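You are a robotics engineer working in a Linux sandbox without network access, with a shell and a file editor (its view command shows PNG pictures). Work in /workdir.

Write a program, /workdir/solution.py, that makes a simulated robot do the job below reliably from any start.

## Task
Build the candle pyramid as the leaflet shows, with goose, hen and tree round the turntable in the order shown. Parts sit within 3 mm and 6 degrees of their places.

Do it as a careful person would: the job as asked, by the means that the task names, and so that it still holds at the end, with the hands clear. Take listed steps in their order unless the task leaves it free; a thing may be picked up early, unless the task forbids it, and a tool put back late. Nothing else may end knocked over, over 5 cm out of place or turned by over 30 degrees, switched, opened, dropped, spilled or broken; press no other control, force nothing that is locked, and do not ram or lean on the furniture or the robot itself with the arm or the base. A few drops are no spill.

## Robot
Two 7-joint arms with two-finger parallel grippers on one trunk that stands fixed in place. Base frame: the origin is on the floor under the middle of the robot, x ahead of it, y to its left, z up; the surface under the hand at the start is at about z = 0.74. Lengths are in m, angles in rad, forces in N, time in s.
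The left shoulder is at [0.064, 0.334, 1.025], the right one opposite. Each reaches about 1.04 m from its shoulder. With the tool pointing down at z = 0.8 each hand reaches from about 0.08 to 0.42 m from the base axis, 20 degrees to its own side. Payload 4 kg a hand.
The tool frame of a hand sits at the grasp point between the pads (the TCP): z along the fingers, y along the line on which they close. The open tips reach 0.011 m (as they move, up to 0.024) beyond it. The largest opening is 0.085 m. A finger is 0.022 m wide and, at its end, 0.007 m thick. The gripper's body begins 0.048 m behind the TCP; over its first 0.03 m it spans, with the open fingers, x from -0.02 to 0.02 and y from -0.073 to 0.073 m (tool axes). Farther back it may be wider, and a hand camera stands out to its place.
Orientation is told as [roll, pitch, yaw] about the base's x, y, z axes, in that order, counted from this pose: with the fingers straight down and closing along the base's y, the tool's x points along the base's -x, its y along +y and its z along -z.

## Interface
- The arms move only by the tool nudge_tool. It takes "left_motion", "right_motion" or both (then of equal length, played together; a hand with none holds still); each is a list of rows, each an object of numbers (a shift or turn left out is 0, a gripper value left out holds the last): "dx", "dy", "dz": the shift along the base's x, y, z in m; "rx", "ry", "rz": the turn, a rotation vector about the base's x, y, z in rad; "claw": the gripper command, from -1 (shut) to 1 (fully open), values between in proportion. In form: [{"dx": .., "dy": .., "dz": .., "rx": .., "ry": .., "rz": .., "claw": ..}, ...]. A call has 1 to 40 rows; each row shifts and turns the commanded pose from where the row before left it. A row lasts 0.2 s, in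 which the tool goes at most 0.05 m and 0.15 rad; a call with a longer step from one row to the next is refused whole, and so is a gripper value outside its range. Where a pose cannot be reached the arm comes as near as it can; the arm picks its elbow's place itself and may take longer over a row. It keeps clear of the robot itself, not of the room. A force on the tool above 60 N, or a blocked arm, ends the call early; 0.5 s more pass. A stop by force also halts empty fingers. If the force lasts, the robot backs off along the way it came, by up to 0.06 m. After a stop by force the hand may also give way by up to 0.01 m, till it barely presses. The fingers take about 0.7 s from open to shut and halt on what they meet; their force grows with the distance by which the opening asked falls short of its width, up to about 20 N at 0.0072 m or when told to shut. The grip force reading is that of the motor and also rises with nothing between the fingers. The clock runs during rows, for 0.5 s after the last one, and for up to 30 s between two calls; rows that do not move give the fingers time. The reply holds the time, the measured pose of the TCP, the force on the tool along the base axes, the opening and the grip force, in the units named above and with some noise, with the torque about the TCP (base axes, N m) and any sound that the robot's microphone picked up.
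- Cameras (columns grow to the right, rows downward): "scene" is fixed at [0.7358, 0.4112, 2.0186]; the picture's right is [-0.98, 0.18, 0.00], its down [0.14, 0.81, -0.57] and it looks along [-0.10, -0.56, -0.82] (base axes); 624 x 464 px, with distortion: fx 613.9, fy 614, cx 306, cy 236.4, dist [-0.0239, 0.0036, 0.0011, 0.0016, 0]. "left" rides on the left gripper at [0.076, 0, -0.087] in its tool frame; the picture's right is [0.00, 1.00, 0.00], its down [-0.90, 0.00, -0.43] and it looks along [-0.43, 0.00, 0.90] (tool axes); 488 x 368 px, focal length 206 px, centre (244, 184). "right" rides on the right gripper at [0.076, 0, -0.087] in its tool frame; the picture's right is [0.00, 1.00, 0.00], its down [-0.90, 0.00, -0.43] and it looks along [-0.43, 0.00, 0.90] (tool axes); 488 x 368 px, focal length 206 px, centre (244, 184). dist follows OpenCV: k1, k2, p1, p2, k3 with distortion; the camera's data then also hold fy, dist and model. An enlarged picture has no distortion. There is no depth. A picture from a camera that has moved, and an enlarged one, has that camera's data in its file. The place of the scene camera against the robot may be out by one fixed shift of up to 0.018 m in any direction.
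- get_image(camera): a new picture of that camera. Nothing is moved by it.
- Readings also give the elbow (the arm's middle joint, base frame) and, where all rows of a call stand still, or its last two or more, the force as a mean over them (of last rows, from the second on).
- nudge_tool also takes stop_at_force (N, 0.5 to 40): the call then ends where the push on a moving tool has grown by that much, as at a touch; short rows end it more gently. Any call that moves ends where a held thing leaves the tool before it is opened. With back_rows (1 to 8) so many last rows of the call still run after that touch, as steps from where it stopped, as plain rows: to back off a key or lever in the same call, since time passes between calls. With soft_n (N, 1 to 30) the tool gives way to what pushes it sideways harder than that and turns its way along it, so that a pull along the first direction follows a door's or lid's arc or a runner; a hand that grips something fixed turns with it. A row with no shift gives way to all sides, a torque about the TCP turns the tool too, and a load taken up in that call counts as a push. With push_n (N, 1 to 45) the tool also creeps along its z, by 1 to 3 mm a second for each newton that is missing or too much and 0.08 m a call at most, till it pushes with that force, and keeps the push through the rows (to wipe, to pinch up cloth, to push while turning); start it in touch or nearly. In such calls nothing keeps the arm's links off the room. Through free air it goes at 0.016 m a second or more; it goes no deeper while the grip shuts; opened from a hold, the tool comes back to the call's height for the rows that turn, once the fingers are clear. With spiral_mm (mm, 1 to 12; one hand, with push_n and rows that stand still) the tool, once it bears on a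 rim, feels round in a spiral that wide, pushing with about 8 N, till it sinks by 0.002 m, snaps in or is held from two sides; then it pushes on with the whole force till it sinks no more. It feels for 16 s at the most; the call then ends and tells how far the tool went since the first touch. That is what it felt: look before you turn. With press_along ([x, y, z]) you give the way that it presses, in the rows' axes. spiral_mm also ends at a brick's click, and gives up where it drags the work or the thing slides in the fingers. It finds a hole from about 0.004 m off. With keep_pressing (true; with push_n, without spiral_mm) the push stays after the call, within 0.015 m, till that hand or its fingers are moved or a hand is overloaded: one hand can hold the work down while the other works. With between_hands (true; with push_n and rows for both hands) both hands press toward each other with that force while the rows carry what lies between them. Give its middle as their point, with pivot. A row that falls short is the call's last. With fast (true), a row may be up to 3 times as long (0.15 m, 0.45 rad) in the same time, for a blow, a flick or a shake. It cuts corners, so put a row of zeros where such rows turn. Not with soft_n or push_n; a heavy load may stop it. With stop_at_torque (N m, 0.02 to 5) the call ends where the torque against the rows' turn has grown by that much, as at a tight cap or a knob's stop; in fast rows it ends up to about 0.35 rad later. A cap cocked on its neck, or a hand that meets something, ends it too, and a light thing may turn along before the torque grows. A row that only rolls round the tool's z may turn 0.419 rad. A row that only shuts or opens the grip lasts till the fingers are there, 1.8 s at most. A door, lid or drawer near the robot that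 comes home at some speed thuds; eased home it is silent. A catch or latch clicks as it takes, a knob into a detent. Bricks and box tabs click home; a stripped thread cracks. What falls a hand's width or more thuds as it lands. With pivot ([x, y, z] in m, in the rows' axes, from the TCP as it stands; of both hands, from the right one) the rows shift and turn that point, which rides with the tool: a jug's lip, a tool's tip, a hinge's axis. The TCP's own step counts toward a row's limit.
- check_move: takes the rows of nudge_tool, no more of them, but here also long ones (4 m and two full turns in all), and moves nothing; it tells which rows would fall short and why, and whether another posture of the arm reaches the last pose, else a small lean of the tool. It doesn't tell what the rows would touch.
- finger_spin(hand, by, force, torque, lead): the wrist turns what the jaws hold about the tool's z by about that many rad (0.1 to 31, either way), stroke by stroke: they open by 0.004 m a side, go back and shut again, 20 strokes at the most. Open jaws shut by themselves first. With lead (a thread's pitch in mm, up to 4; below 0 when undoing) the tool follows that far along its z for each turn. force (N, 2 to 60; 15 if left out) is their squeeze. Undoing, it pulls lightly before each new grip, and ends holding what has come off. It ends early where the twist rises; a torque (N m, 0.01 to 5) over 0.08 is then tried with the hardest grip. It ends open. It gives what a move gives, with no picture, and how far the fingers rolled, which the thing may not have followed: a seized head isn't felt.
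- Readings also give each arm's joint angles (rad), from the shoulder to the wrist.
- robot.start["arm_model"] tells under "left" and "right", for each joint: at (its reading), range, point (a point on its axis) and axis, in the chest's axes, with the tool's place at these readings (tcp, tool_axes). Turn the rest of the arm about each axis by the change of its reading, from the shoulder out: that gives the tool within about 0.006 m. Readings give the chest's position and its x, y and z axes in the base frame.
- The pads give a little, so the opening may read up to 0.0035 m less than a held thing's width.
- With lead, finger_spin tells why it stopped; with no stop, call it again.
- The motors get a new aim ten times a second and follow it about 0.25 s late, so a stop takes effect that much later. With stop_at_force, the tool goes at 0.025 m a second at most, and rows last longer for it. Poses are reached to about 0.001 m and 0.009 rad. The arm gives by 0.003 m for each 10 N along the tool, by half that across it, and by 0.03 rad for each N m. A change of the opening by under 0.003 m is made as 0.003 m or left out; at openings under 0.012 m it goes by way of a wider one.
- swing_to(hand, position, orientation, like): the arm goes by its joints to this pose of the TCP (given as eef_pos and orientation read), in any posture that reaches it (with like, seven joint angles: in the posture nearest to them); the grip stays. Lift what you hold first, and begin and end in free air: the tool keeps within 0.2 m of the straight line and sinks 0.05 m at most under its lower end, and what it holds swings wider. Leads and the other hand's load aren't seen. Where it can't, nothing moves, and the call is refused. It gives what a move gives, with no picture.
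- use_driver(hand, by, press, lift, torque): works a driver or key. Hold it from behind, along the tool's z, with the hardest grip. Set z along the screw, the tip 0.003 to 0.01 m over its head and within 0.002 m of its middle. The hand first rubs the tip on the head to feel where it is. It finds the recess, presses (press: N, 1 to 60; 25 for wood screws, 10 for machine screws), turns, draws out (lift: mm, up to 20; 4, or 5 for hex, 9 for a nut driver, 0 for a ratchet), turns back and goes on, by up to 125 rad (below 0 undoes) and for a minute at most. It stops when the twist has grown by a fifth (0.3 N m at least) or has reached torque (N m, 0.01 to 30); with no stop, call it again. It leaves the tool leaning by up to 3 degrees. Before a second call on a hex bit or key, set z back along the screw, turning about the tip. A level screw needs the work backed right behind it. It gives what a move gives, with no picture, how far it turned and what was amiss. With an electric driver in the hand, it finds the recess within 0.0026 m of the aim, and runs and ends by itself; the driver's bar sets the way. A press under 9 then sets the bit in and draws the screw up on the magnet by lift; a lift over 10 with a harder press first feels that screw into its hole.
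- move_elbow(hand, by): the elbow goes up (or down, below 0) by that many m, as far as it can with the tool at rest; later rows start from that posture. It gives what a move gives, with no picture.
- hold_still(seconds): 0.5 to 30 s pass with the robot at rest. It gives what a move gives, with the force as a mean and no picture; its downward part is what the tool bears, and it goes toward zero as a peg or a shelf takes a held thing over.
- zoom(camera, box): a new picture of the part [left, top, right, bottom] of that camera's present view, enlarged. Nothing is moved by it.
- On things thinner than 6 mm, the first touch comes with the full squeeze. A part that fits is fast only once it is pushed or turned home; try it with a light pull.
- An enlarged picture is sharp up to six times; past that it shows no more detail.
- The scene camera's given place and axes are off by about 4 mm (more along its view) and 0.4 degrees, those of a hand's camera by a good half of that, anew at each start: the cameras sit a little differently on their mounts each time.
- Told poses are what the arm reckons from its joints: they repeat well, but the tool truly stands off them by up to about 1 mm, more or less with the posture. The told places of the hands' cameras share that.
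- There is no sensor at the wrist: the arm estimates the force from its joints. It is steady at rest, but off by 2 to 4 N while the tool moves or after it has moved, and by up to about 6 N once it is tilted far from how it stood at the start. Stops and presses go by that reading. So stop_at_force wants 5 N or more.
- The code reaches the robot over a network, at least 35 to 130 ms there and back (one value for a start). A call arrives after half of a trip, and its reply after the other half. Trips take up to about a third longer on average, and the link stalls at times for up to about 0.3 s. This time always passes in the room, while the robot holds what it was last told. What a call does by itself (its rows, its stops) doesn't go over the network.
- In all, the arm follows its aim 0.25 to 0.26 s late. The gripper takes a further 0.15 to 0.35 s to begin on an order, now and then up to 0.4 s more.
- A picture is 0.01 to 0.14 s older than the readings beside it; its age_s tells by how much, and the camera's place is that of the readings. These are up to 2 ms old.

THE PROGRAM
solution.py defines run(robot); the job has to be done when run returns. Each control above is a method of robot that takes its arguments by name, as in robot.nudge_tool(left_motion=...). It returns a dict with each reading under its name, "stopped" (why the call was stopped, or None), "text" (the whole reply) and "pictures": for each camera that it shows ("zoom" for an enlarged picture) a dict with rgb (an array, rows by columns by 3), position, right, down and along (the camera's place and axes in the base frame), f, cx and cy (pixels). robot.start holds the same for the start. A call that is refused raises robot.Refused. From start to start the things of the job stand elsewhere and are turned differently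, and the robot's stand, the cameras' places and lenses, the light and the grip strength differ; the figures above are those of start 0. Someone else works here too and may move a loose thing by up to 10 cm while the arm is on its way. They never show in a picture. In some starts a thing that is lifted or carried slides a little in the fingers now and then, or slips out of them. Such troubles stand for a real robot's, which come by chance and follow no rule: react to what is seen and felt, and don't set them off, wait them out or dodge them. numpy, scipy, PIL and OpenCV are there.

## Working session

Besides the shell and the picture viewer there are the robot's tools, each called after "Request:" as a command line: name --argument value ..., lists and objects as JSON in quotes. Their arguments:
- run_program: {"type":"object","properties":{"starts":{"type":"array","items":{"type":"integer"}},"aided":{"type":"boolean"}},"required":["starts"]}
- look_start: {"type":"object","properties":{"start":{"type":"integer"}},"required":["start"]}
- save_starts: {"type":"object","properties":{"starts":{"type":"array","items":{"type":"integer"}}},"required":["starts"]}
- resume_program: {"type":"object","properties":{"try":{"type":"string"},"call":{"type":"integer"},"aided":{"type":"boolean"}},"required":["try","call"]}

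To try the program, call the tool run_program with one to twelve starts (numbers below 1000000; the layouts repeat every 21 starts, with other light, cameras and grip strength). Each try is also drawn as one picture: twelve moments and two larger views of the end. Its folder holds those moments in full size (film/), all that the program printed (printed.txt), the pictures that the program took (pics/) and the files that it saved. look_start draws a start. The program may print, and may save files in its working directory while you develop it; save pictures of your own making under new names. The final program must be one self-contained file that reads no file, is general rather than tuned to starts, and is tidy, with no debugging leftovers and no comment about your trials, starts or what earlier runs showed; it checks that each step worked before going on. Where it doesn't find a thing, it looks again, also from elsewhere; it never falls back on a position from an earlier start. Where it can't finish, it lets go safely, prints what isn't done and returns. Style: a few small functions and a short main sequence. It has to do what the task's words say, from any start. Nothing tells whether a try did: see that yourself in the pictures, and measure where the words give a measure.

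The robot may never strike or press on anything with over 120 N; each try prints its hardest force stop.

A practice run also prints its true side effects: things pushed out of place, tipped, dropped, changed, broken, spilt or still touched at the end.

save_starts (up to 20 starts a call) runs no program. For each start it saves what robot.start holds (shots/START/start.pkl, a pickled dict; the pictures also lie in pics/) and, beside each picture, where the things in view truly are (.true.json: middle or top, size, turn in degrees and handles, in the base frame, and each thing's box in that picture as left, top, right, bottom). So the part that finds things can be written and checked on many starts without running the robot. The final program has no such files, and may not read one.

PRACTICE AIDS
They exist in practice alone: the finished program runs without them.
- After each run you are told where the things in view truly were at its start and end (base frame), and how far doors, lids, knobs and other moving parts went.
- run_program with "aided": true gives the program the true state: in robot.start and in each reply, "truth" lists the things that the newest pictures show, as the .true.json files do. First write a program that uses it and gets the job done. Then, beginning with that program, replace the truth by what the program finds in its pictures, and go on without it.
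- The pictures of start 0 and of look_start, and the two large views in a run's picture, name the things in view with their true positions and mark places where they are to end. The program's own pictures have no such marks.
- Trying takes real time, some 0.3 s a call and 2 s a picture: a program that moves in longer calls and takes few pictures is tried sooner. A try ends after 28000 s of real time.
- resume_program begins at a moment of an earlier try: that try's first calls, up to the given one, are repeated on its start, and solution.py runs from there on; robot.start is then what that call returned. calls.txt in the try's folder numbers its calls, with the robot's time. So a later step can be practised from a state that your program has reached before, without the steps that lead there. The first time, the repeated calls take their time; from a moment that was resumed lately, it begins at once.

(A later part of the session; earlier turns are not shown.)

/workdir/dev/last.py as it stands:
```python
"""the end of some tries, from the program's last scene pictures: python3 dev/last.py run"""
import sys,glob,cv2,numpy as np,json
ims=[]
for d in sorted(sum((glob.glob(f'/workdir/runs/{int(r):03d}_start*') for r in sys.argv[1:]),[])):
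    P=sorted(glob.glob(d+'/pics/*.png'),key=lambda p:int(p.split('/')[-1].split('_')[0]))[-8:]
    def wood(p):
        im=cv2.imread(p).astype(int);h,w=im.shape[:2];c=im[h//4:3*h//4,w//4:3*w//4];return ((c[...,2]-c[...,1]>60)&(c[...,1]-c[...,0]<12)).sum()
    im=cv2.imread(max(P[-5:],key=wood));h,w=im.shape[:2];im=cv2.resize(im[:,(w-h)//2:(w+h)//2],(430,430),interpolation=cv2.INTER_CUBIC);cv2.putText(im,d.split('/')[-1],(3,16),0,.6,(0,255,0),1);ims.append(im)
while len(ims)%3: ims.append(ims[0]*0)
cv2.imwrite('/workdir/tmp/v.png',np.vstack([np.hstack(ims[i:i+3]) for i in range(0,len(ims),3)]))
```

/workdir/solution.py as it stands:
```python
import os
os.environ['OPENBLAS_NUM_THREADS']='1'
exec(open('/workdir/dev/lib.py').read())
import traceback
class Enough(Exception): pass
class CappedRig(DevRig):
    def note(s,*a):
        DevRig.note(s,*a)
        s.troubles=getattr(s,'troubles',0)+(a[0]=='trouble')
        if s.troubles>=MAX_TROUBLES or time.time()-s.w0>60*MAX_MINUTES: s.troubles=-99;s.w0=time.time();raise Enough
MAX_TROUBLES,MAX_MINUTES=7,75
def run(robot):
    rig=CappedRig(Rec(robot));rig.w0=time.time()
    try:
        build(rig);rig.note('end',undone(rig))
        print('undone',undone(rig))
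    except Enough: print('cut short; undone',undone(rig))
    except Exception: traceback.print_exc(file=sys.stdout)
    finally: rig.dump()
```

View /workdir/tmp/v.png

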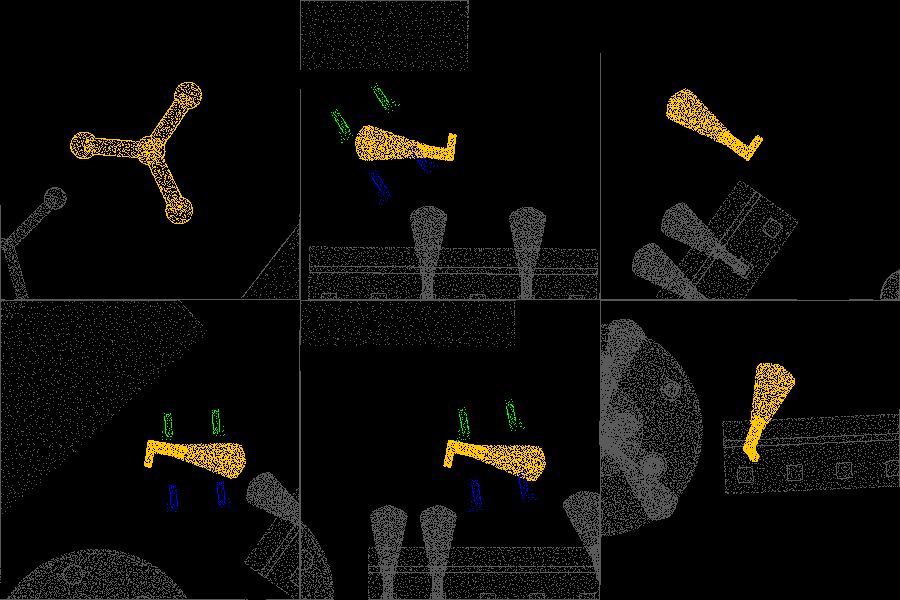

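```bash
cd /workdir && export OPENBLAS_NUM_THREADS=1 && python3 dev/build.py && wc -l src/*.py tmp/final.py
```

```text
2565 lines; longest 130
    93 src/a_math.py
   129 src/b_solid.py
   117 src/c_shapes.py
   113 src/d_view.py
    93 src/e_fit.py
   384 src/f_find.py
   174 src/g_arm.py
    99 src/h_path.py
   256 src/i_grasp.py
   240 src/j_rig.py
   556 src/k_task.py
   258 src/l_survey.py
    72 src/m_main.py
  2565 tmp/final.py
  5149 total
```

Request:
run_program --starts '[27,28,29]'

```text
start 27: the program ran to its end; ended at 1142 s after 703 calls; force stops 0; side effects: none; picture: runs/020_start27/film.png
truly, at the start (base frame, m): pyramid base middle [0.721, 0.105, 0.764], turned -87.0 degrees; turned column middle [0.648, 0.419, 0.82], turned -88.0 degrees; pyramid candle middle [0.588, 0.417, 0.791], turned -88.0 degrees; turned column middle [0.65, 0.364, 0.82], turned -88.0 degrees; pyramid candle middle [0.59, 0.362, 0.791], turned -88.0 degrees; turned column middle [0.652, 0.309, 0.82], turned -88.0 degrees; pyramid candle middle [0.592, 0.307, 0.791], turned -88.0 degrees; pyramid turntable middle [0.69, 0.532, 0.819], turned -59.0 degrees; wooden goose middle [0.585, -0.286, 0.765], turned 97.0 degrees; wooden hen middle [0.546, 0.186, 0.759], turned -140.0 degrees; wooden apple tree middle [0.849, -0.061, 0.765], turned 47.0 degrees; pyramid yoke middle [0.952, 0.358, 0.746], turned -9.0 degrees; vane hub middle [0.548, -0.416, 0.767], turned 4.0 degrees; pyramid vane middle [0.801, -0.251, 0.754], turned -16.0 degrees; pyramid vane middle [0.751, -0.128, 0.772], turned -1.0 degrees; pyramid vane middle [0.751, -0.183, 0.772], turned -1.0 degrees
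truly, at the end (base frame, m): pyramid base middle [0.721, 0.105, 0.764], turned -87.0 degrees; turned column middle [0.681, 0.168, 0.837], turned -109.0 degrees; pyramid candle middle [0.764, 0.189, 0.809], turned -84.0 degrees; turned column middle [0.687, 0.04, 0.837], turned -42.0 degrees; pyramid candle middle [0.627, 0.101, 0.809], turned -61.0 degrees; turned column middle [0.795, 0.108, 0.837], turned -132.0 degrees; pyramid candle middle [0.771, 0.026, 0.809], turned -92.0 degrees; pyramid turntable middle [0.721, 0.105, 0.853], turned -113.0 degrees; wooden goose middle [0.69, 0.119, 0.818], turned -113.0 degrees; wooden hen middle [0.723, 0.072, 0.812], turned 6.0 degrees; wooden apple tree middle [0.748, 0.125, 0.818], turned -51.0 degrees; pyramid yoke middle [0.739, 0.106, 0.895], turned -87.0 degrees; vane hub middle [0.721, 0.105, 0.946], turned 7.0 degrees; pyramid vane middle [0.793, 0.113, 0.944], turned 7.0 degrees; pyramid vane middle [0.693, 0.038, 0.944], turned -113.0 degrees; pyramid vane middle [0.764, 0.047, 0.944], turned -53.0 degrees
undone []

start 28: the program ran to its end; ended at 1046 s after 705 calls; force stops 0; side effects: none; picture: runs/020_start28/film.png
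truly, at the start (base frame, m): pyramid base middle [0.416, 0.642, 0.764], turned -40.0 degrees; turned column middle [0.155, 0.792, 0.82], turned -45.0 degrees; pyramid candle middle [0.113, 0.75, 0.791], turned -45.0 degrees; turned column middle [0.194, 0.753, 0.82], turned -45.0 degrees; pyramid candle middle [0.152, 0.711, 0.791], turned -45.0 degrees; turned column middle [0.233, 0.714, 0.82], turned -45.0 degrees; pyramid candle middle [0.191, 0.672, 0.791], turned -45.0 degrees; pyramid turntable middle [-0.039, 0.818, 0.821], turned -40.0 degrees; wooden goose middle [0.498, 0.421, 0.765], turned 43.0 degrees; wooden hen middle [0.529, 0.226, 0.759], turned -173.0 degrees; wooden apple tree middle [0.514, 0.314, 0.765], turned 84.0 degrees; pyramid yoke middle [0.331, 0.937, 0.751], turned -50.0 degrees; vane hub middle [0.604, 0.268, 0.767], turned 127.0 degrees; pyramid vane middle [0.254, 0.531, 0.751], turned -82.0 degrees; pyramid vane middle [0.585, 0.492, 0.772], turned 52.0 degrees; pyramid vane middle [0.629, 0.458, 0.772], turned 52.0 degrees
truly, at the end (base frame, m): pyramid base middle [0.416, 0.642, 0.764], turned -40.0 degrees; turned column middle [0.343, 0.655, 0.837], turned 108.0 degrees; pyramid candle middle [0.509, 0.626, 0.809], turned -40.0 degrees; turned column middle [0.441, 0.573, 0.837], turned -103.0 degrees; pyramid candle middle [0.384, 0.731, 0.809], turned -93.0 degrees; turned column middle [0.463, 0.7, 0.837], turned -87.0 degrees; pyramid candle middle [0.356, 0.57, 0.809], turned -153.0 degrees; pyramid turntable middle [0.416, 0.643, 0.853], turned -85.0 degrees; wooden goose middle [0.432, 0.673, 0.818], turned 156.0 degrees; wooden hen middle [0.382, 0.641, 0.812], turned -85.0 degrees; wooden apple tree middle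 [0.436, 0.615, 0.818], turned -45.0 degrees; pyramid yoke middle [0.428, 0.657, 0.895], turned -40.0 degrees; vane hub middle [0.416, 0.642, 0.946], turned 53.0 degrees; pyramid vane middle [0.344, 0.652, 0.944], turned 172.0 degrees; pyramid vane middle [0.372, 0.585, 0.944], turned -127.0 degrees; pyramid vane middle [0.46, 0.7, 0.944], turned 53.0 degrees
undone []

start 29: the program ran to its end; ended at 1062 s after 728 calls; force stops 0; side effects: none; picture: runs/020_start29/film.png
truly, at the start (base frame, m): pyramid base middle [0.734, 0.11, 0.764], turned -98.0 degrees; turned column middle [0.609, 0.419, 0.82], turned -78.0 degrees; pyramid candle middle [0.55, 0.407, 0.791], turned -78.0 degrees; turned column middle [0.62, 0.365, 0.82], turned -78.0 degrees; pyramid candle middle [0.561, 0.353, 0.791], turned -78.0 degrees; turned column middle [0.631, 0.311, 0.82], turned -78.0 degrees; pyramid candle middle [0.572, 0.299, 0.791], turned -78.0 degrees; pyramid turntable middle [0.598, 0.603, 0.819], turned 16.0 degrees; wooden goose middle [0.566, 0.18, 0.765], turned 137.0 degrees; wooden hen middle [0.62, -0.157, 0.759], turned -145.0 degrees; wooden apple tree middle [0.558, 0.046, 0.765], turned 48.0 degrees; pyramid yoke middle [0.813, 0.442, 0.746], turned -157.0 degrees; vane hub middle [0.611, -0.337, 0.767], turned -9.0 degrees; pyramid vane middle [0.751, -0.072, 0.772], turned -1.0 degrees; pyramid vane middle [0.751, -0.127, 0.772], turned -1.0 degrees; pyramid vane middle [0.854, -0.231, 0.751], turned -124.0 degrees
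truly, at the end (base frame, m): pyramid base middle [0.734, 0.11, 0.764], turned -98.0 degrees; turned column middle [0.807, 0.1, 0.837], turned -90.0 degrees; pyramid candle middle [0.791, 0.184, 0.809], turned -93.0 degrees; turned column middle [0.706, 0.178, 0.837], turned -103.0 degrees; pyramid candle middle [0.641, 0.122, 0.809], turned -120.0 degrees; turned column middle [0.688, 0.051, 0.837], turned -72.0 degrees; pyramid candle middle [0.769, 0.023, 0.809], turned -101.0 degrees; pyramid turntable middle [0.734, 0.109, 0.853], turned 171.0 degrees; wooden goose middle [0.741, 0.143, 0.818], turned 170.0 degrees; wooden hen middle [0.701, 0.099, 0.812], turned -69.0 degrees; wooden apple tree middle [0.76, 0.088, 0.818], turned 134.0 degrees; pyramid yoke middle [0.722, 0.094, 0.895], turned 142.0 degrees; vane hub middle [0.734, 0.109, 0.946], turned -63.0 degrees; pyramid vane middle [0.767, 0.045, 0.944], turned -63.0 degrees; pyramid vane middle [0.695, 0.049, 0.944], turned -123.0 degrees; pyramid vane middle [0.662, 0.115, 0.945], turned 175.0 degrees
undone []
```

```bash
cd /workdir && for s in 27 28 29; do echo "== $s"; grep -E "trouble|review" runs/020_start$s/notes.txt | cut -c1-170; done; export OPENBLAS_NUM_THREADS=1; timeout 300 python3 dev/last.py 20
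```

```text
== 27
703 t=1142 c=378 review v297,298,299,300,301 []
== 28
705 t=1046 c=339 review v318,319,320,321,322 []
== 29
728 t=1061 c=357 review v332,333,334,335,336 []
```

View /workdir/tmp/v.png

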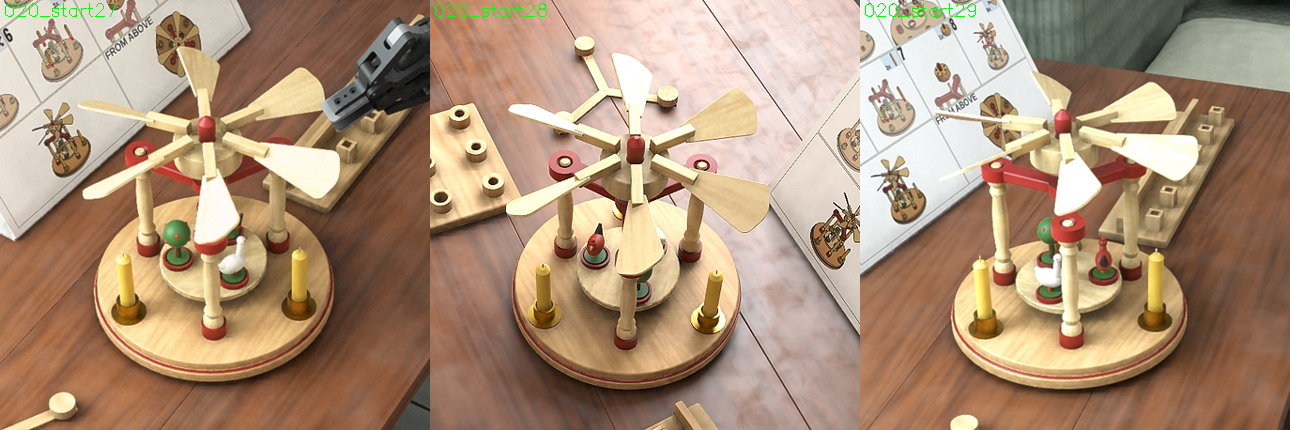

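Request:
run_program --starts '[30,33,34,38,39,40]'

```text
start 30: the program ran to its end; ended at 415 s after 264 calls; force stops 0; side effects: none; picture: runs/021_start30/film.png
truly, at the start (base frame, m): pyramid base middle [0.629, -0.416, 0.764], turned -135.0 degrees; turned column middle [0.744, -0.142, 0.82], turned -139.0 degrees; pyramid candle middle [0.705, -0.096, 0.791], turned -139.0 degrees; turned column middle [0.702, -0.178, 0.82], turned -139.0 degrees; pyramid candle middle [0.663, -0.132, 0.791], turned -139.0 degrees; turned column middle [0.661, -0.214, 0.82], turned -139.0 degrees; pyramid candle middle [0.622, -0.168, 0.791], turned -139.0 degrees; pyramid turntable middle [0.836, 0.041, 0.822], turned 54.0 degrees; wooden goose middle [0.526, -0.306, 0.765], turned 49.0 degrees; wooden hen middle [0.215, -0.651, 0.759], turned -112.0 degrees; wooden apple tree middle [0.253, -0.601, 0.765], turned -70.0 degrees; pyramid yoke middle [0.895, -0.28, 0.749], turned 92.0 degrees; vane hub middle [0.396, -0.37, 0.767], turned -25.0 degrees; pyramid vane middle [0.493, -0.522, 0.772], turned -39.0 degrees; pyramid vane middle [0.554, -0.686, 0.751], turned -136.0 degrees; pyramid vane middle [0.424, -0.608, 0.772], turned -39.0 degrees
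truly, at the end (base frame, m): pyramid base middle [0.629, -0.416, 0.764], turned -135.0 degrees; turned column middle [0.744, -0.142, 0.82], turned -139.0 degrees; pyramid candle middle [0.705, -0.096, 0.791], turned -139.0 degrees; turned column middle [0.702, -0.178, 0.82], turned -139.0 degrees; pyramid candle middle [0.663, -0.132, 0.791], turned -139.0 degrees; turned column middle [0.661, -0.214, 0.82], turned -139.0 degrees; pyramid candle middle [0.622, -0.168, 0.791], turned -139.0 degrees; pyramid turntable middle [0.629, -0.416, 0.853], turned 45.0 degrees; wooden goose middle [0.651, -0.441, 0.818], turned 44.0 degrees; wooden hen middle [0.727, -0.156, 0.765], turned -117.0 degrees; wooden apple tree middle [0.253, -0.601, 0.765], turned -70.0 degrees; pyramid yoke middle [0.895, -0.28, 0.749], turned 92.0 degrees; vane hub middle [0.396, -0.37, 0.767], turned -25.0 degrees; pyramid vane middle [0.493, -0.522, 0.772], turned -39.0 degrees; pyramid vane middle [0.554, -0.686, 0.751], turned -136.0 degrees; pyramid vane middle [0.424, -0.608, 0.772], turned -39.0 degrees
Setback: the hen slipped out of the right hand.
Setback: no way was found to bring a hen to its place.
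Setback: no way was found to bring a hen to its place.
Setback: no way was found to bring a hen to its place.
Setback: no way was found to bring a hen to its place.
Setback: no way was found to bring a hen to its place.
Setback: no way was found to bring a hen to its place.
cut short; undone ['hen', 'tree', 'column', 'yoke', 'candle', 'hub', 'vane']

start 33: the program ran to its end; ended at 1147 s after 753 calls; force stops 0; side effects: none; picture: runs/021_start33/film.png
truly, at the start (base frame, m): pyramid base middle [0.696, 0.069, 0.764], turned -94.0 degrees; turned column middle [0.681, 0.358, 0.82], turned -86.0 degrees; pyramid candle middle [0.621, 0.354, 0.791], turned -86.0 degrees; turned column middle [0.685, 0.303, 0.82], turned -86.0 degrees; pyramid candle middle [0.625, 0.299, 0.791], turned -86.0 degrees; turned column middle [0.689, 0.248, 0.82], turned -86.0 degrees; pyramid candle middle [0.629, 0.244, 0.791], turned -86.0 degrees; pyramid turntable middle [0.687, 0.549, 0.822], turned 28.0 degrees; wooden goose middle [0.527, 0.044, 0.765], turned 106.0 degrees; wooden hen middle [0.616, -0.349, 0.759], turned -93.0 degrees; wooden apple tree middle [0.57, -0.183, 0.765], turned -12.0 degrees; pyramid yoke middle [0.942, 0.384, 0.746], turned -32.0 degrees; vane hub middle [0.591, -0.423, 0.767], turned 173.0 degrees; pyramid vane middle [0.527, -0.073, 0.751], turned 56.0 degrees; pyramid vane middle [0.751, -0.178, 0.772], turned -1.0 degrees; pyramid vane middle [0.853, -0.169, 0.751], turned 70.0 degrees
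truly, at the end (base frame, m): pyramid base middle [0.696, 0.069, 0.764], turned -94.0 degrees; turned column middle [0.769, 0.065, 0.837], turned -61.0 degrees; pyramid candle middle [0.602, 0.075, 0.809], turned -72.0 degrees; turned column middle [0.655, 0.007, 0.837], turned -68.0 degrees; pyramid candle middle [0.738, -0.015, 0.809], turned -51.0 degrees; turned column middle [0.663, 0.135, 0.837], turned -92.0 degrees; pyramid candle middle [0.748, 0.147, 0.809], turned -146.0 degrees; pyramid turntable middle [0.696, 0.069, 0.853], turned -113.0 degrees; wooden goose middle [0.698, 0.035, 0.818], turned 7.0 degrees; wooden hen middle [0.724, 0.088, 0.812], turned 126.0 degrees; wooden apple tree middle [0.664, 0.082, 0.818], turned -47.0 degrees; pyramid yoke middle [0.715, 0.068, 0.895], turned -94.0 degrees; vane hub middle [0.696, 0.069, 0.946], turned 82.0 degrees; pyramid vane middle [0.763, 0.096, 0.944], turned 22.0 degrees; pyramid vane middle [0.685, -0.002, 0.944], turned -98.0 degrees; pyramid vane middle [0.628, 0.045, 0.945], turned -161.0 degrees
Setback: no way was found for the left arm.
undone []

start 34: the program ran to its end; ended at 1168 s after 733 calls; force stops 0; side effects: none; picture: runs/021_start34/film.png
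truly, at the start (base frame, m): pyramid base middle [0.767, 0.002, 0.764], turned -91.0 degrees; turned column middle [0.654, 0.284, 0.82], turned -103.0 degrees; pyramid candle middle [0.595, 0.297, 0.791], turned -103.0 degrees; turned column middle [0.642, 0.231, 0.82], turned -103.0 degrees; pyramid candle middle [0.583, 0.244, 0.791], turned -103.0 degrees; turned column middle [0.63, 0.177, 0.82], turned -103.0 degrees; pyramid candle middle [0.571, 0.19, 0.791], turned -103.0 degrees; pyramid turntable middle [0.64, 0.537, 0.819], turned -112.0 degrees; wooden goose middle [0.589, -0.116, 0.765], turned -173.0 degrees; wooden hen middle [0.596, 0.075, 0.759], turned 157.0 degrees; wooden apple tree middle [0.545, -0.432, 0.765], turned 87.0 degrees; pyramid yoke middle [0.935, 0.29, 0.752], turned -125.0 degrees; pyramid vane middle [0.73, -0.172, 0.772], turned 2.0 degrees; pyramid vane middle [0.561, -0.355, 0.751], turned -167.0 degrees; pyramid vane middle [0.736, -0.282, 0.772], turned 2.0 degrees; pyramid vane middle [0.739, -0.337, 0.772], turned 2.0 degrees
truly, at the end (base frame, m): pyramid base middle [0.767, 0.002, 0.764], turned -91.0 degrees; turned column middle [0.73, 0.066, 0.837], turned -124.0 degrees; pyramid candle middle [0.673, 0.003, 0.809], turned -90.0 degrees; turned column middle [0.841, 0.001, 0.837], turned -122.0 degrees; pyramid candle middle [0.814, 0.083, 0.809], turned 155.0 degrees; turned column middle [0.729, -0.062, 0.837], turned -123.0 degrees; pyramid candle middle [0.813, -0.08, 0.809], turned -125.0 degrees; pyramid turntable middle [0.767, 0.002, 0.853], turned -154.0 degrees; wooden goose middle [0.754, 0.034, 0.818], turned -154.0 degrees; wooden hen middle [0.746, -0.025, 0.812], turned -33.0 degrees; wooden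 apple tree middle [0.8, 0.0, 0.818], turned -52.0 degrees; pyramid yoke middle [0.757, -0.014, 0.895], turned 149.0 degrees; vane hub middle [0.767, 0.002, 0.946], turned 55.0 degrees; pyramid vane middle [0.798, -0.063, 0.944], turned -65.0 degrees; pyramid vane middle [0.695, 0.009, 0.944], turned 175.0 degrees; pyramid vane middle [0.726, -0.057, 0.944], turned -125.0 degrees
undone []

start 38: the program ran to its end; ended at 987 s after 670 calls; force stops 0; side effects: none; picture: runs/021_start38/film.png
truly, at the start (base frame, m): pyramid base middle [0.754, 0.128, 0.764], turned -90.0 degrees; turned column middle [0.668, 0.403, 0.82], turned -95.0 degrees; pyramid candle middle [0.608, 0.408, 0.791], turned -95.0 degrees; turned column middle [0.664, 0.348, 0.82], turned -95.0 degrees; pyramid candle middle [0.604, 0.353, 0.791], turned -95.0 degrees; turned column middle [0.659, 0.294, 0.82], turned -95.0 degrees; pyramid candle middle [0.599, 0.298, 0.791], turned -95.0 degrees; pyramid turntable middle [0.582, 0.625, 0.819], turned -127.0 degrees; wooden goose middle [0.568, -0.09, 0.765], turned 7.0 degrees; wooden hen middle [0.57, -0.199, 0.759], turned 169.0 degrees; wooden apple tree middle [0.549, -0.378, 0.765], turned -14.0 degrees; pyramid yoke middle [0.866, 0.403, 0.759], turned -127.0 degrees; vane hub middle [0.766, -0.43, 0.767], turned -20.0 degrees; pyramid vane middle [0.74, -0.064, 0.772], turned 5.0 degrees; pyramid vane middle [0.746, -0.118, 0.772], turned 5.0 degrees; pyramid vane middle [0.546, 0.021, 0.751], turned 35.0 degrees
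truly, at the end (base frame, m): pyramid base middle [0.754, 0.128, 0.764], turned -90.0 degrees; turned column middle [0.716, 0.192, 0.837], turned -104.0 degrees; pyramid candle middle [0.66, 0.127, 0.809], turned -87.0 degrees; turned column middle [0.717, 0.063, 0.837], turned -113.0 degrees; pyramid candle middle [0.801, 0.21, 0.809], turned -74.0 degrees; turned column middle [0.828, 0.128, 0.837], turned -90.0 degrees; pyramid candle middle [0.801, 0.046, 0.809], turned -125.0 degrees; pyramid turntable middle [0.754, 0.127, 0.853], turned 86.0 degrees; wooden goose middle [0.733, 0.1, 0.818], turned -35.0 degrees; wooden hen middle [0.788, 0.124, 0.812], turned 87.0 degrees; wooden apple tree middle [0.739, 0.158, 0.818], turned -27.0 degrees; pyramid yoke middle [0.744, 0.111, 0.895], turned 150.0 degrees; vane hub middle [0.754, 0.127, 0.946], turned -74.0 degrees; pyramid vane middle [0.704, 0.075, 0.944], turned -134.0 degrees; pyramid vane middle [0.774, 0.058, 0.944], turned -74.0 degrees; pyramid vane middle [0.735, 0.197, 0.944], turned 106.0 degrees
undone []

start 39: the program ran to its end; ended at 33 s after 22 calls; force stops 0; side effects: none; picture: runs/021_start39/film.png
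truly, at the start (base frame, m): pyramid base middle [0.704, 0.107, 0.764], turned -86.0 degrees; turned column middle [0.639, 0.392, 0.82], turned -96.0 degrees; pyramid candle middle [0.579, 0.398, 0.791], turned -96.0 degrees; turned column middle [0.633, 0.337, 0.82], turned -96.0 degrees; pyramid candle middle [0.573, 0.343, 0.791], turned -96.0 degrees; turned column middle [0.627, 0.282, 0.82], turned -96.0 degrees; pyramid candle middle [0.568, 0.288, 0.791], turned -96.0 degrees; pyramid turntable middle [0.858, 0.547, 0.819], turned -143.0 degrees; wooden goose middle [0.563, -0.16, 0.765], turned -137.0 degrees; wooden hen middle [0.83, -0.14, 0.759], turned -77.0 degrees; wooden apple tree middle [0.842, -0.249, 0.765], turned 72.0 degrees; pyramid yoke middle [0.994, 0.257, 0.746], turned -173.0 degrees; vane hub middle [0.595, -0.3, 0.767], turned -90.0 degrees; pyramid vane middle [0.732, -0.06, 0.772], turned 5.0 degrees; pyramid vane middle [0.634, -0.187, 0.751], turned 49.0 degrees; pyramid vane middle [0.742, -0.17, 0.772], turned 5.0 degrees
truly, at the end (base frame, m): pyramid base middle [0.704, 0.107, 0.764], turned -86.0 degrees; turned column middle [0.639, 0.392, 0.82], turned -96.0 degrees; pyramid candle middle [0.579, 0.398, 0.791], turned -96.0 degrees; turned column middle [0.633, 0.337, 0.82], turned -96.0 degrees; pyramid candle middle [0.573, 0.343, 0.791], turned -96.0 degrees; turned column middle [0.627, 0.282, 0.82], turned -96.0 degrees; pyramid candle middle [0.568, 0.288, 0.791], turned -96.0 degrees; pyramid turntable middle [0.858, 0.547, 0.819], turned -143.0 degrees; wooden goose middle [0.563, -0.16, 0.765], turned -137.0 degrees; wooden hen middle [0.83, -0.14, 0.759], turned -77.0 degrees; wooden apple tree middle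 [0.842, -0.249, 0.765], turned 72.0 degrees; pyramid yoke middle [0.994, 0.257, 0.746], turned -173.0 degrees; vane hub middle [0.595, -0.3, 0.767], turned -90.0 degrees; pyramid vane middle [0.732, -0.06, 0.772], turned 5.0 degrees; pyramid vane middle [0.634, -0.187, 0.751], turned 49.0 degrees; pyramid vane middle [0.742, -0.17, 0.772], turned 5.0 degrees
Traceback (most recent call last):
  File "solution.py", line 15, in run
    build(rig);rig.note('end',undone(rig))
    ~~~~~^^^^^
  File "/workdir/src/m_main.py", line 37, in build
    survey(rig)
    ~~~~~~^^^^^
  File "/workdir/src/l_survey.py", line 165, in survey
    views = find_base(rig)
  File "/workdir/src/l_survey.py", line 149, in find_base
    align_scene(base, scene)
    ~~~~~~~~~~~^^^^^^^^^^^^^
  File "/workdir/src/l_survey.py", line 127, in align_scene
    shift = shifts[edge_votes(view, pose(shifts) @ base.T, contour(base, view, count=150), 1.6).argmax()]
                   ~~~~~~~~~~^^^^^^^^^^^^^^^^^^^^^^^^^^^^^^^^^^^^^^^^^^^^^^^^^^^^^^^^^^^^^^^^^^
  File "/workdir/src/f_find.py", line 296, in edge_votes
    sides = [sample(view.smooth(blur), pixels + 1.3 * k * blur * normals) for k in (1, -1)]
             ~~~~~~^^^^^^^^^^^^^^^^^^^^^^^^^^^^^^^^^^^^^^^^^^^^^^^^^^^^^^
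  File "/workdir/src/d_view.py", line 51, in sample
    values = cv2.remap(image, padded.reshape(-1, 512, 2), None, cv2.INTER_LINEAR, borderMode=cv2.BORDER_REPLICATE)
cv2.error: OpenCV(4.12.0) /io/opencv/modules/imgproc/src/imgwarp.cpp:1703: error: (-215:Assertion failed) !_map1.empty() in function 'remap'

start 40: the program ran to its end; ended at 1439 s after 885 calls; force stops 0; side effects: none; picture: runs/021_start40/film.png
truly, at the start (base frame, m): pyramid base middle [0.654, 0.089, 0.764], turned 1.0 degrees; turned column middle [0.612, 0.388, 0.82], turned -68.0 degrees; pyramid candle middle [0.557, 0.366, 0.791], turned -68.0 degrees; turned column middle [0.633, 0.337, 0.82], turned -68.0 degrees; pyramid candle middle [0.577, 0.314, 0.791], turned -68.0 degrees; turned column middle [0.653, 0.286, 0.82], turned -68.0 degrees; pyramid candle middle [0.597, 0.263, 0.791], turned -68.0 degrees; pyramid turntable middle [0.652, 0.616, 0.822], turned 165.0 degrees; wooden goose middle [0.649, -0.221, 0.765], turned 4.0 degrees; wooden hen middle [0.852, -0.108, 0.759], turned 96.0 degrees; wooden apple tree middle [0.649, -0.297, 0.765], turned 12.0 degrees; pyramid yoke middle [0.879, 0.376, 0.756], turned 147.0 degrees; vane hub middle [0.566, -0.39, 0.767], turned 48.0 degrees; pyramid vane middle [0.626, -0.13, 0.751], turned -98.0 degrees; pyramid vane middle [0.88, -0.02, 0.751], turned -137.0 degrees; pyramid vane middle [0.528, -0.153, 0.751], turned 55.0 degrees
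truly, at the end (base frame, m): pyramid base middle [0.654, 0.089, 0.764], turned 1.0 degrees; turned column middle [0.719, 0.054, 0.837], turned -31.0 degrees; pyramid candle middle [0.735, 0.139, 0.809], turned 106.0 degrees; turned column middle [0.591, 0.051, 0.837], turned -134.0 degrees; pyramid candle middle [0.572, 0.134, 0.809], turned 168.0 degrees; turned column middle [0.652, 0.164, 0.837], turned -92.0 degrees; pyramid candle middle [0.657, -0.005, 0.809], turned -134.0 degrees; pyramid turntable middle [0.654, 0.09, 0.853], turned 171.0 degrees; wooden goose middle [0.68, 0.067, 0.818], turned 51.0 degrees; wooden hen middle [0.661, 0.123, 0.812], turned 172.0 degrees; wooden apple tree middle [0.623, 0.078, 0.818], turned 94.0 degrees; pyramid yoke middle [0.638, 0.08, 0.895], turned 121.0 degrees; vane hub middle [0.654, 0.09, 0.946], turned 81.0 degrees; pyramid vane middle [0.665, 0.161, 0.944], turned 81.0 degrees; pyramid vane middle [0.71, 0.044, 0.944], turned -39.0 degrees; pyramid vane middle [0.642, 0.018, 0.944], turned -99.0 degrees
Setback: the hub is not seen where it should be.
/workdir/src/f_find.py:215: RuntimeWarning: invalid value encountered in divide
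  inside, outside = sums[:, 0] / (sums[:, 1] + [[0.06 * len(self.views) ** 0.5], [0.01]])
undone []
```

```bash
cd /workdir && for s in 30 33 34 38 39 40; do echo "== $s"; grep -E "trouble|review" runs/021_start$s/notes.txt | cut -c1-170; done; export OPENBLAS_NUM_THREADS=1; cat runs/021_start39/notes.txt | cut -c1-200; sed -n 95,200p src/l_survey.py
```

```text
== 30
163 t=295 c=214 trouble the hen slipped out of the right hand
175 t=302 c=215 review v85,86,87,88,89,90,91,92,93 [hen]
187 t=331 c=222 trouble no way was found to bring a hen to its place
198 t=339 c=224 review v99,100,101,102,103,104,105,106,107 []
198 t=339 c=224 trouble no way was found to bring a hen to its place
209 t=344 c=226 review v108,109,110,111,112,113,114,115,116 [hen]
220 t=369 c=233 trouble no way was found to bring a hen to its place
231 t=378 c=234 review v122,123,124,125,126,127,128,129,130 []
231 t=378 c=235 trouble no way was found to bring a hen to its place
242 t=383 c=236 review v131,132,133,134,135,136,137,138,139 [hen]
253 t=406 c=243 trouble no way was found to bring a hen to its place
264 t=414 c=244 review v145,146,147,148,149,150,151,152,153 []
264 t=414 c=245 trouble no way was found to bring a hen to its place
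== 33
674 t=1010 c=465 trouble no way was found for the left arm
687 t=1039 c=473 review v319,320,321,322,323,324 []
753 t=1146 c=496 review v347,348,349,350,351 []
== 34
733 t=1168 c=499 review v326,327,328,329,330 []
== 38
670 t=986 c=366 review v308,309,310,311,312 []
== 39
== 40
795 t=1251 c=480 trouble the hub is not seen where it should be
810 t=1272 c=483 review v337,338,339 []
885 t=1439 c=536 review v360,361,362,363,364 []
12 t=14 c=2 refused
22 t=33 c=8 base base(0.83) v4,6,8,10 [0.7033 0.1076 0.74  ]
        return seen

    for evidence in (Evidence, KeenEvidence):
        if any([add(kind, SURE - 0.15) for kind in missing(rig) if kind in SLOTS]):
            flat = rig.things[:1] + [thing for thing in rig.things if thing.kind in SLOTS]
            best = [view for thing in flat for view in views_of(thing, [v for v in views if v.enlarged], 12)]
            for reach in (7 * MM, 4 * MM):
                fit(flat, list(dict.fromkeys(best)), [FLAT] * len(flat), rig.things, reach, calibrate=True)
            rig.note("calib", *flat, *[gap(np.eye(4), c.fix) for c in dict.fromkeys(v.camera for v in views)])
        fill_seats(rig, views)
        for holder in [thing for thing in rig.things if thing.kind in SLOTS]:
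            fill_slots(rig, holder, views)
        for kind in missing(rig):
            while kind not in SLOTS and kind in missing(rig) and add(kind, SURE + 0.12 * any(k in SLOTS for k in missing(rig))):
                pass


def search(rig, views, places, radius):
    """Look at these places, then wherever something is unexplained, till nothing of the kit is missing."""
    centre, rig.leads = np.mean(places, 0), []
    for sides in np.roll([(40, -40), (0, 75), (-75, 20), (55, -20)], -rig.setbacks, 0):
        views = views + inspect(rig, places, sides)
        take_stock(rig, views, centre, radius + norm(places - centre).max())
        if not set(missing(rig)) - {"block", "tripod"}:
            return
        views += [rig.snap(None, apply(rig.things[0].T, 0.65 * BALL * [1, 1, 0]))]
        places, centre, radius = spots(rig, views)[:4] or places, rig.things[0].T[:3, 3], 0.5


def align_scene(base, view):
    """Shift the scene camera so that it sees the base where the hands' cameras do."""
    shifts = grid(*[np.arange(-42, 43, 1.5) * MM] * 2, [0])
    shift = shifts[edge_votes(view, pose(shifts) @ base.T, contour(base, view, count=150), 1.6).argmax()]
    view.camera.fix = inv(view.told) @ pose(-shift) @ view.T
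    fit([base], [view], [np.full(6, 1e-5)], reach=3 * MM, calibrate=True)


def find_base(rig):
    """Find the pyramid's base and correct the cameras on it; returns the pictures that were taken."""
    wide = [rig.snap(arm) for arm in (None, *rig.arms)]
    for azimuth in (0, 45, -45, 80, -80):
        centre, close = find("base", rig.evidence(wide), 0.55 * X, 0.9).T[:3, 3] + 0.02 * Z, []
        scene = rig.snap(None, centre + 0.2 * BALL)
        for arm in rig.arms:
            for side in (-45, 45):
                if look_from(rig, arm, centre, side):
                    close.append(rig.snap(arm, centre + 0.17 * BALL))
                    wide.append(rig.snap(arm))
            rig.park(arm)
        base = find("base", rig.evidence(close or wide), centre, 0.16)
        base.T[2, 3] = TABLE
        fit([base], close, [FLAT], reach=6 * MM, calibrate=True)
        rig.note("base", base, close, base.T[:3, 3])
        if base.match > SURE:
            align_scene(base, scene)
            rig.things.append(base)
            return close + [scene] + wide
        for arm in rig.arms:
            arm.camera.fix = np.eye(4)
            if look_from(rig, arm, polar(0.75, azimuth, TABLE), 0):
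                wide.append(rig.snap(arm))
            rig.park(arm)
    raise Trouble("the pyramid's base was not found")


def survey(rig):
    """Find the table, the leaflet and all of the kit, keeping high above them meanwhile."""
    rig.headroom = HEADROOM
    for arm in rig.arms:
        rig.park(arm)
    views = find_base(rig)
    wide, centre = [view for view in views if not view.enlarged], rig.things[0].T[:3, 3]
    rig.table.height = centre[2]
    rig.things.append(find_leaflet(rig.evidence(wide), centre))
    rig.table.trace(rig.evidence(wide), centre)
    search(rig, views, spots(rig, wide) or [centre], 0.3)


def belied(rig, thing, views):
    """Whether pictures from afar cast doubt on a thing's place."""
    views = views_of(thing, views)
    if match(thing, views, rig.things, 1.5 * MM)[1] < 0.35:
        return False
    trial = Thing(thing.kind, thing.T)
    fit([trial], views, [LOOSE], [t for t in rig.things if t is not thing], 5 * MM)
    rig.note("doubted", thing, match(thing, views, rig.things, 1.5 * MM), trial, gap(thing.T, trial.T))
    return trial.match < SURE or not within(gap(thing.T, trial.T), 4, 8)


def follow_base(rig, views):
    """Find the base again after it was shifted, and all that stands on it with it."""
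    base, others = rig.things[0], [t for t in rig.things[1:] if not t.seat]
    found = find("base", Evidence(views, others, rig.table), base.T[:3, 3], 0.25)
    rig.note("base", found, views, gap(base.T, found.T))
    if found.match > SURE:
        rig.place(base, min(found.T @ yawed(np.arange(3) * 120 * DEG), key=lambda T: norm(gap(base.T, T)[3:])))


def follow_rotor(rig, rotor, views):
    """Find the turntable or the hub again after it may have spun by any angle; the one does not take the other along."""
    before, count, worth = rotor.T, ROTORS[rotor.kind], []
    riders, hubs = ([(t, t.T) for t in rig.riders(rotor) if (t.kind in ROTORS) is spins] for spins in (False, True))
    follow_spin(rig, rotor, views, anyhow=bool(riders))
    poses = [before, *rotor.T @ yawed(np.arange(count) * 2 * np.pi / count)]
    if riders and rotor.kind == "turntable":
        turns = about(before, np.arange(-180, 180, 2) * DEG)
```

```bash
cd /workdir && export OPENBLAS_NUM_THREADS=1; timeout 300 python3 dev/last.py 21 2>&1 | tail -3; cat dev/last.py
```

```text
"""the end of some tries, from the program's last scene pictures: python3 dev/last.py run"""
import sys,glob,cv2,numpy as np,json
ims=[]
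for d in sorted(sum((glob.glob(f'/workdir/runs/{int(r):03d}_start*') for r in sys.argv[1:]),[])):
    P=sorted(glob.glob(d+'/pics/*.png'),key=lambda p:int(p.split('/')[-1].split('_')[0]))[-8:]
    def wood(p):
        im=cv2.imread(p).astype(int);h,w=im.shape[:2];c=im[h//4:3*h//4,w//4:3*w//4];return ((c[...,2]-c[...,1]>60)&(c[...,1]-c[...,0]<12)).sum()
    im=cv2.imread(max(P[-5:],key=wood));h,w=im.shape[:2];im=cv2.resize(im[:,(w-h)//2:(w+h)//2],(430,430),interpolation=cv2.INTER_CUBIC);cv2.putText(im,d.split('/')[-1],(3,16),0,.6,(0,255,0),1);ims.append(im)
while len(ims)%3: ims.append(ims[0]*0)
cv2.imwrite('/workdir/tmp/v.png',np.vstack([np.hstack(ims[i:i+3]) for i in range(0,len(ims),3)]))
```

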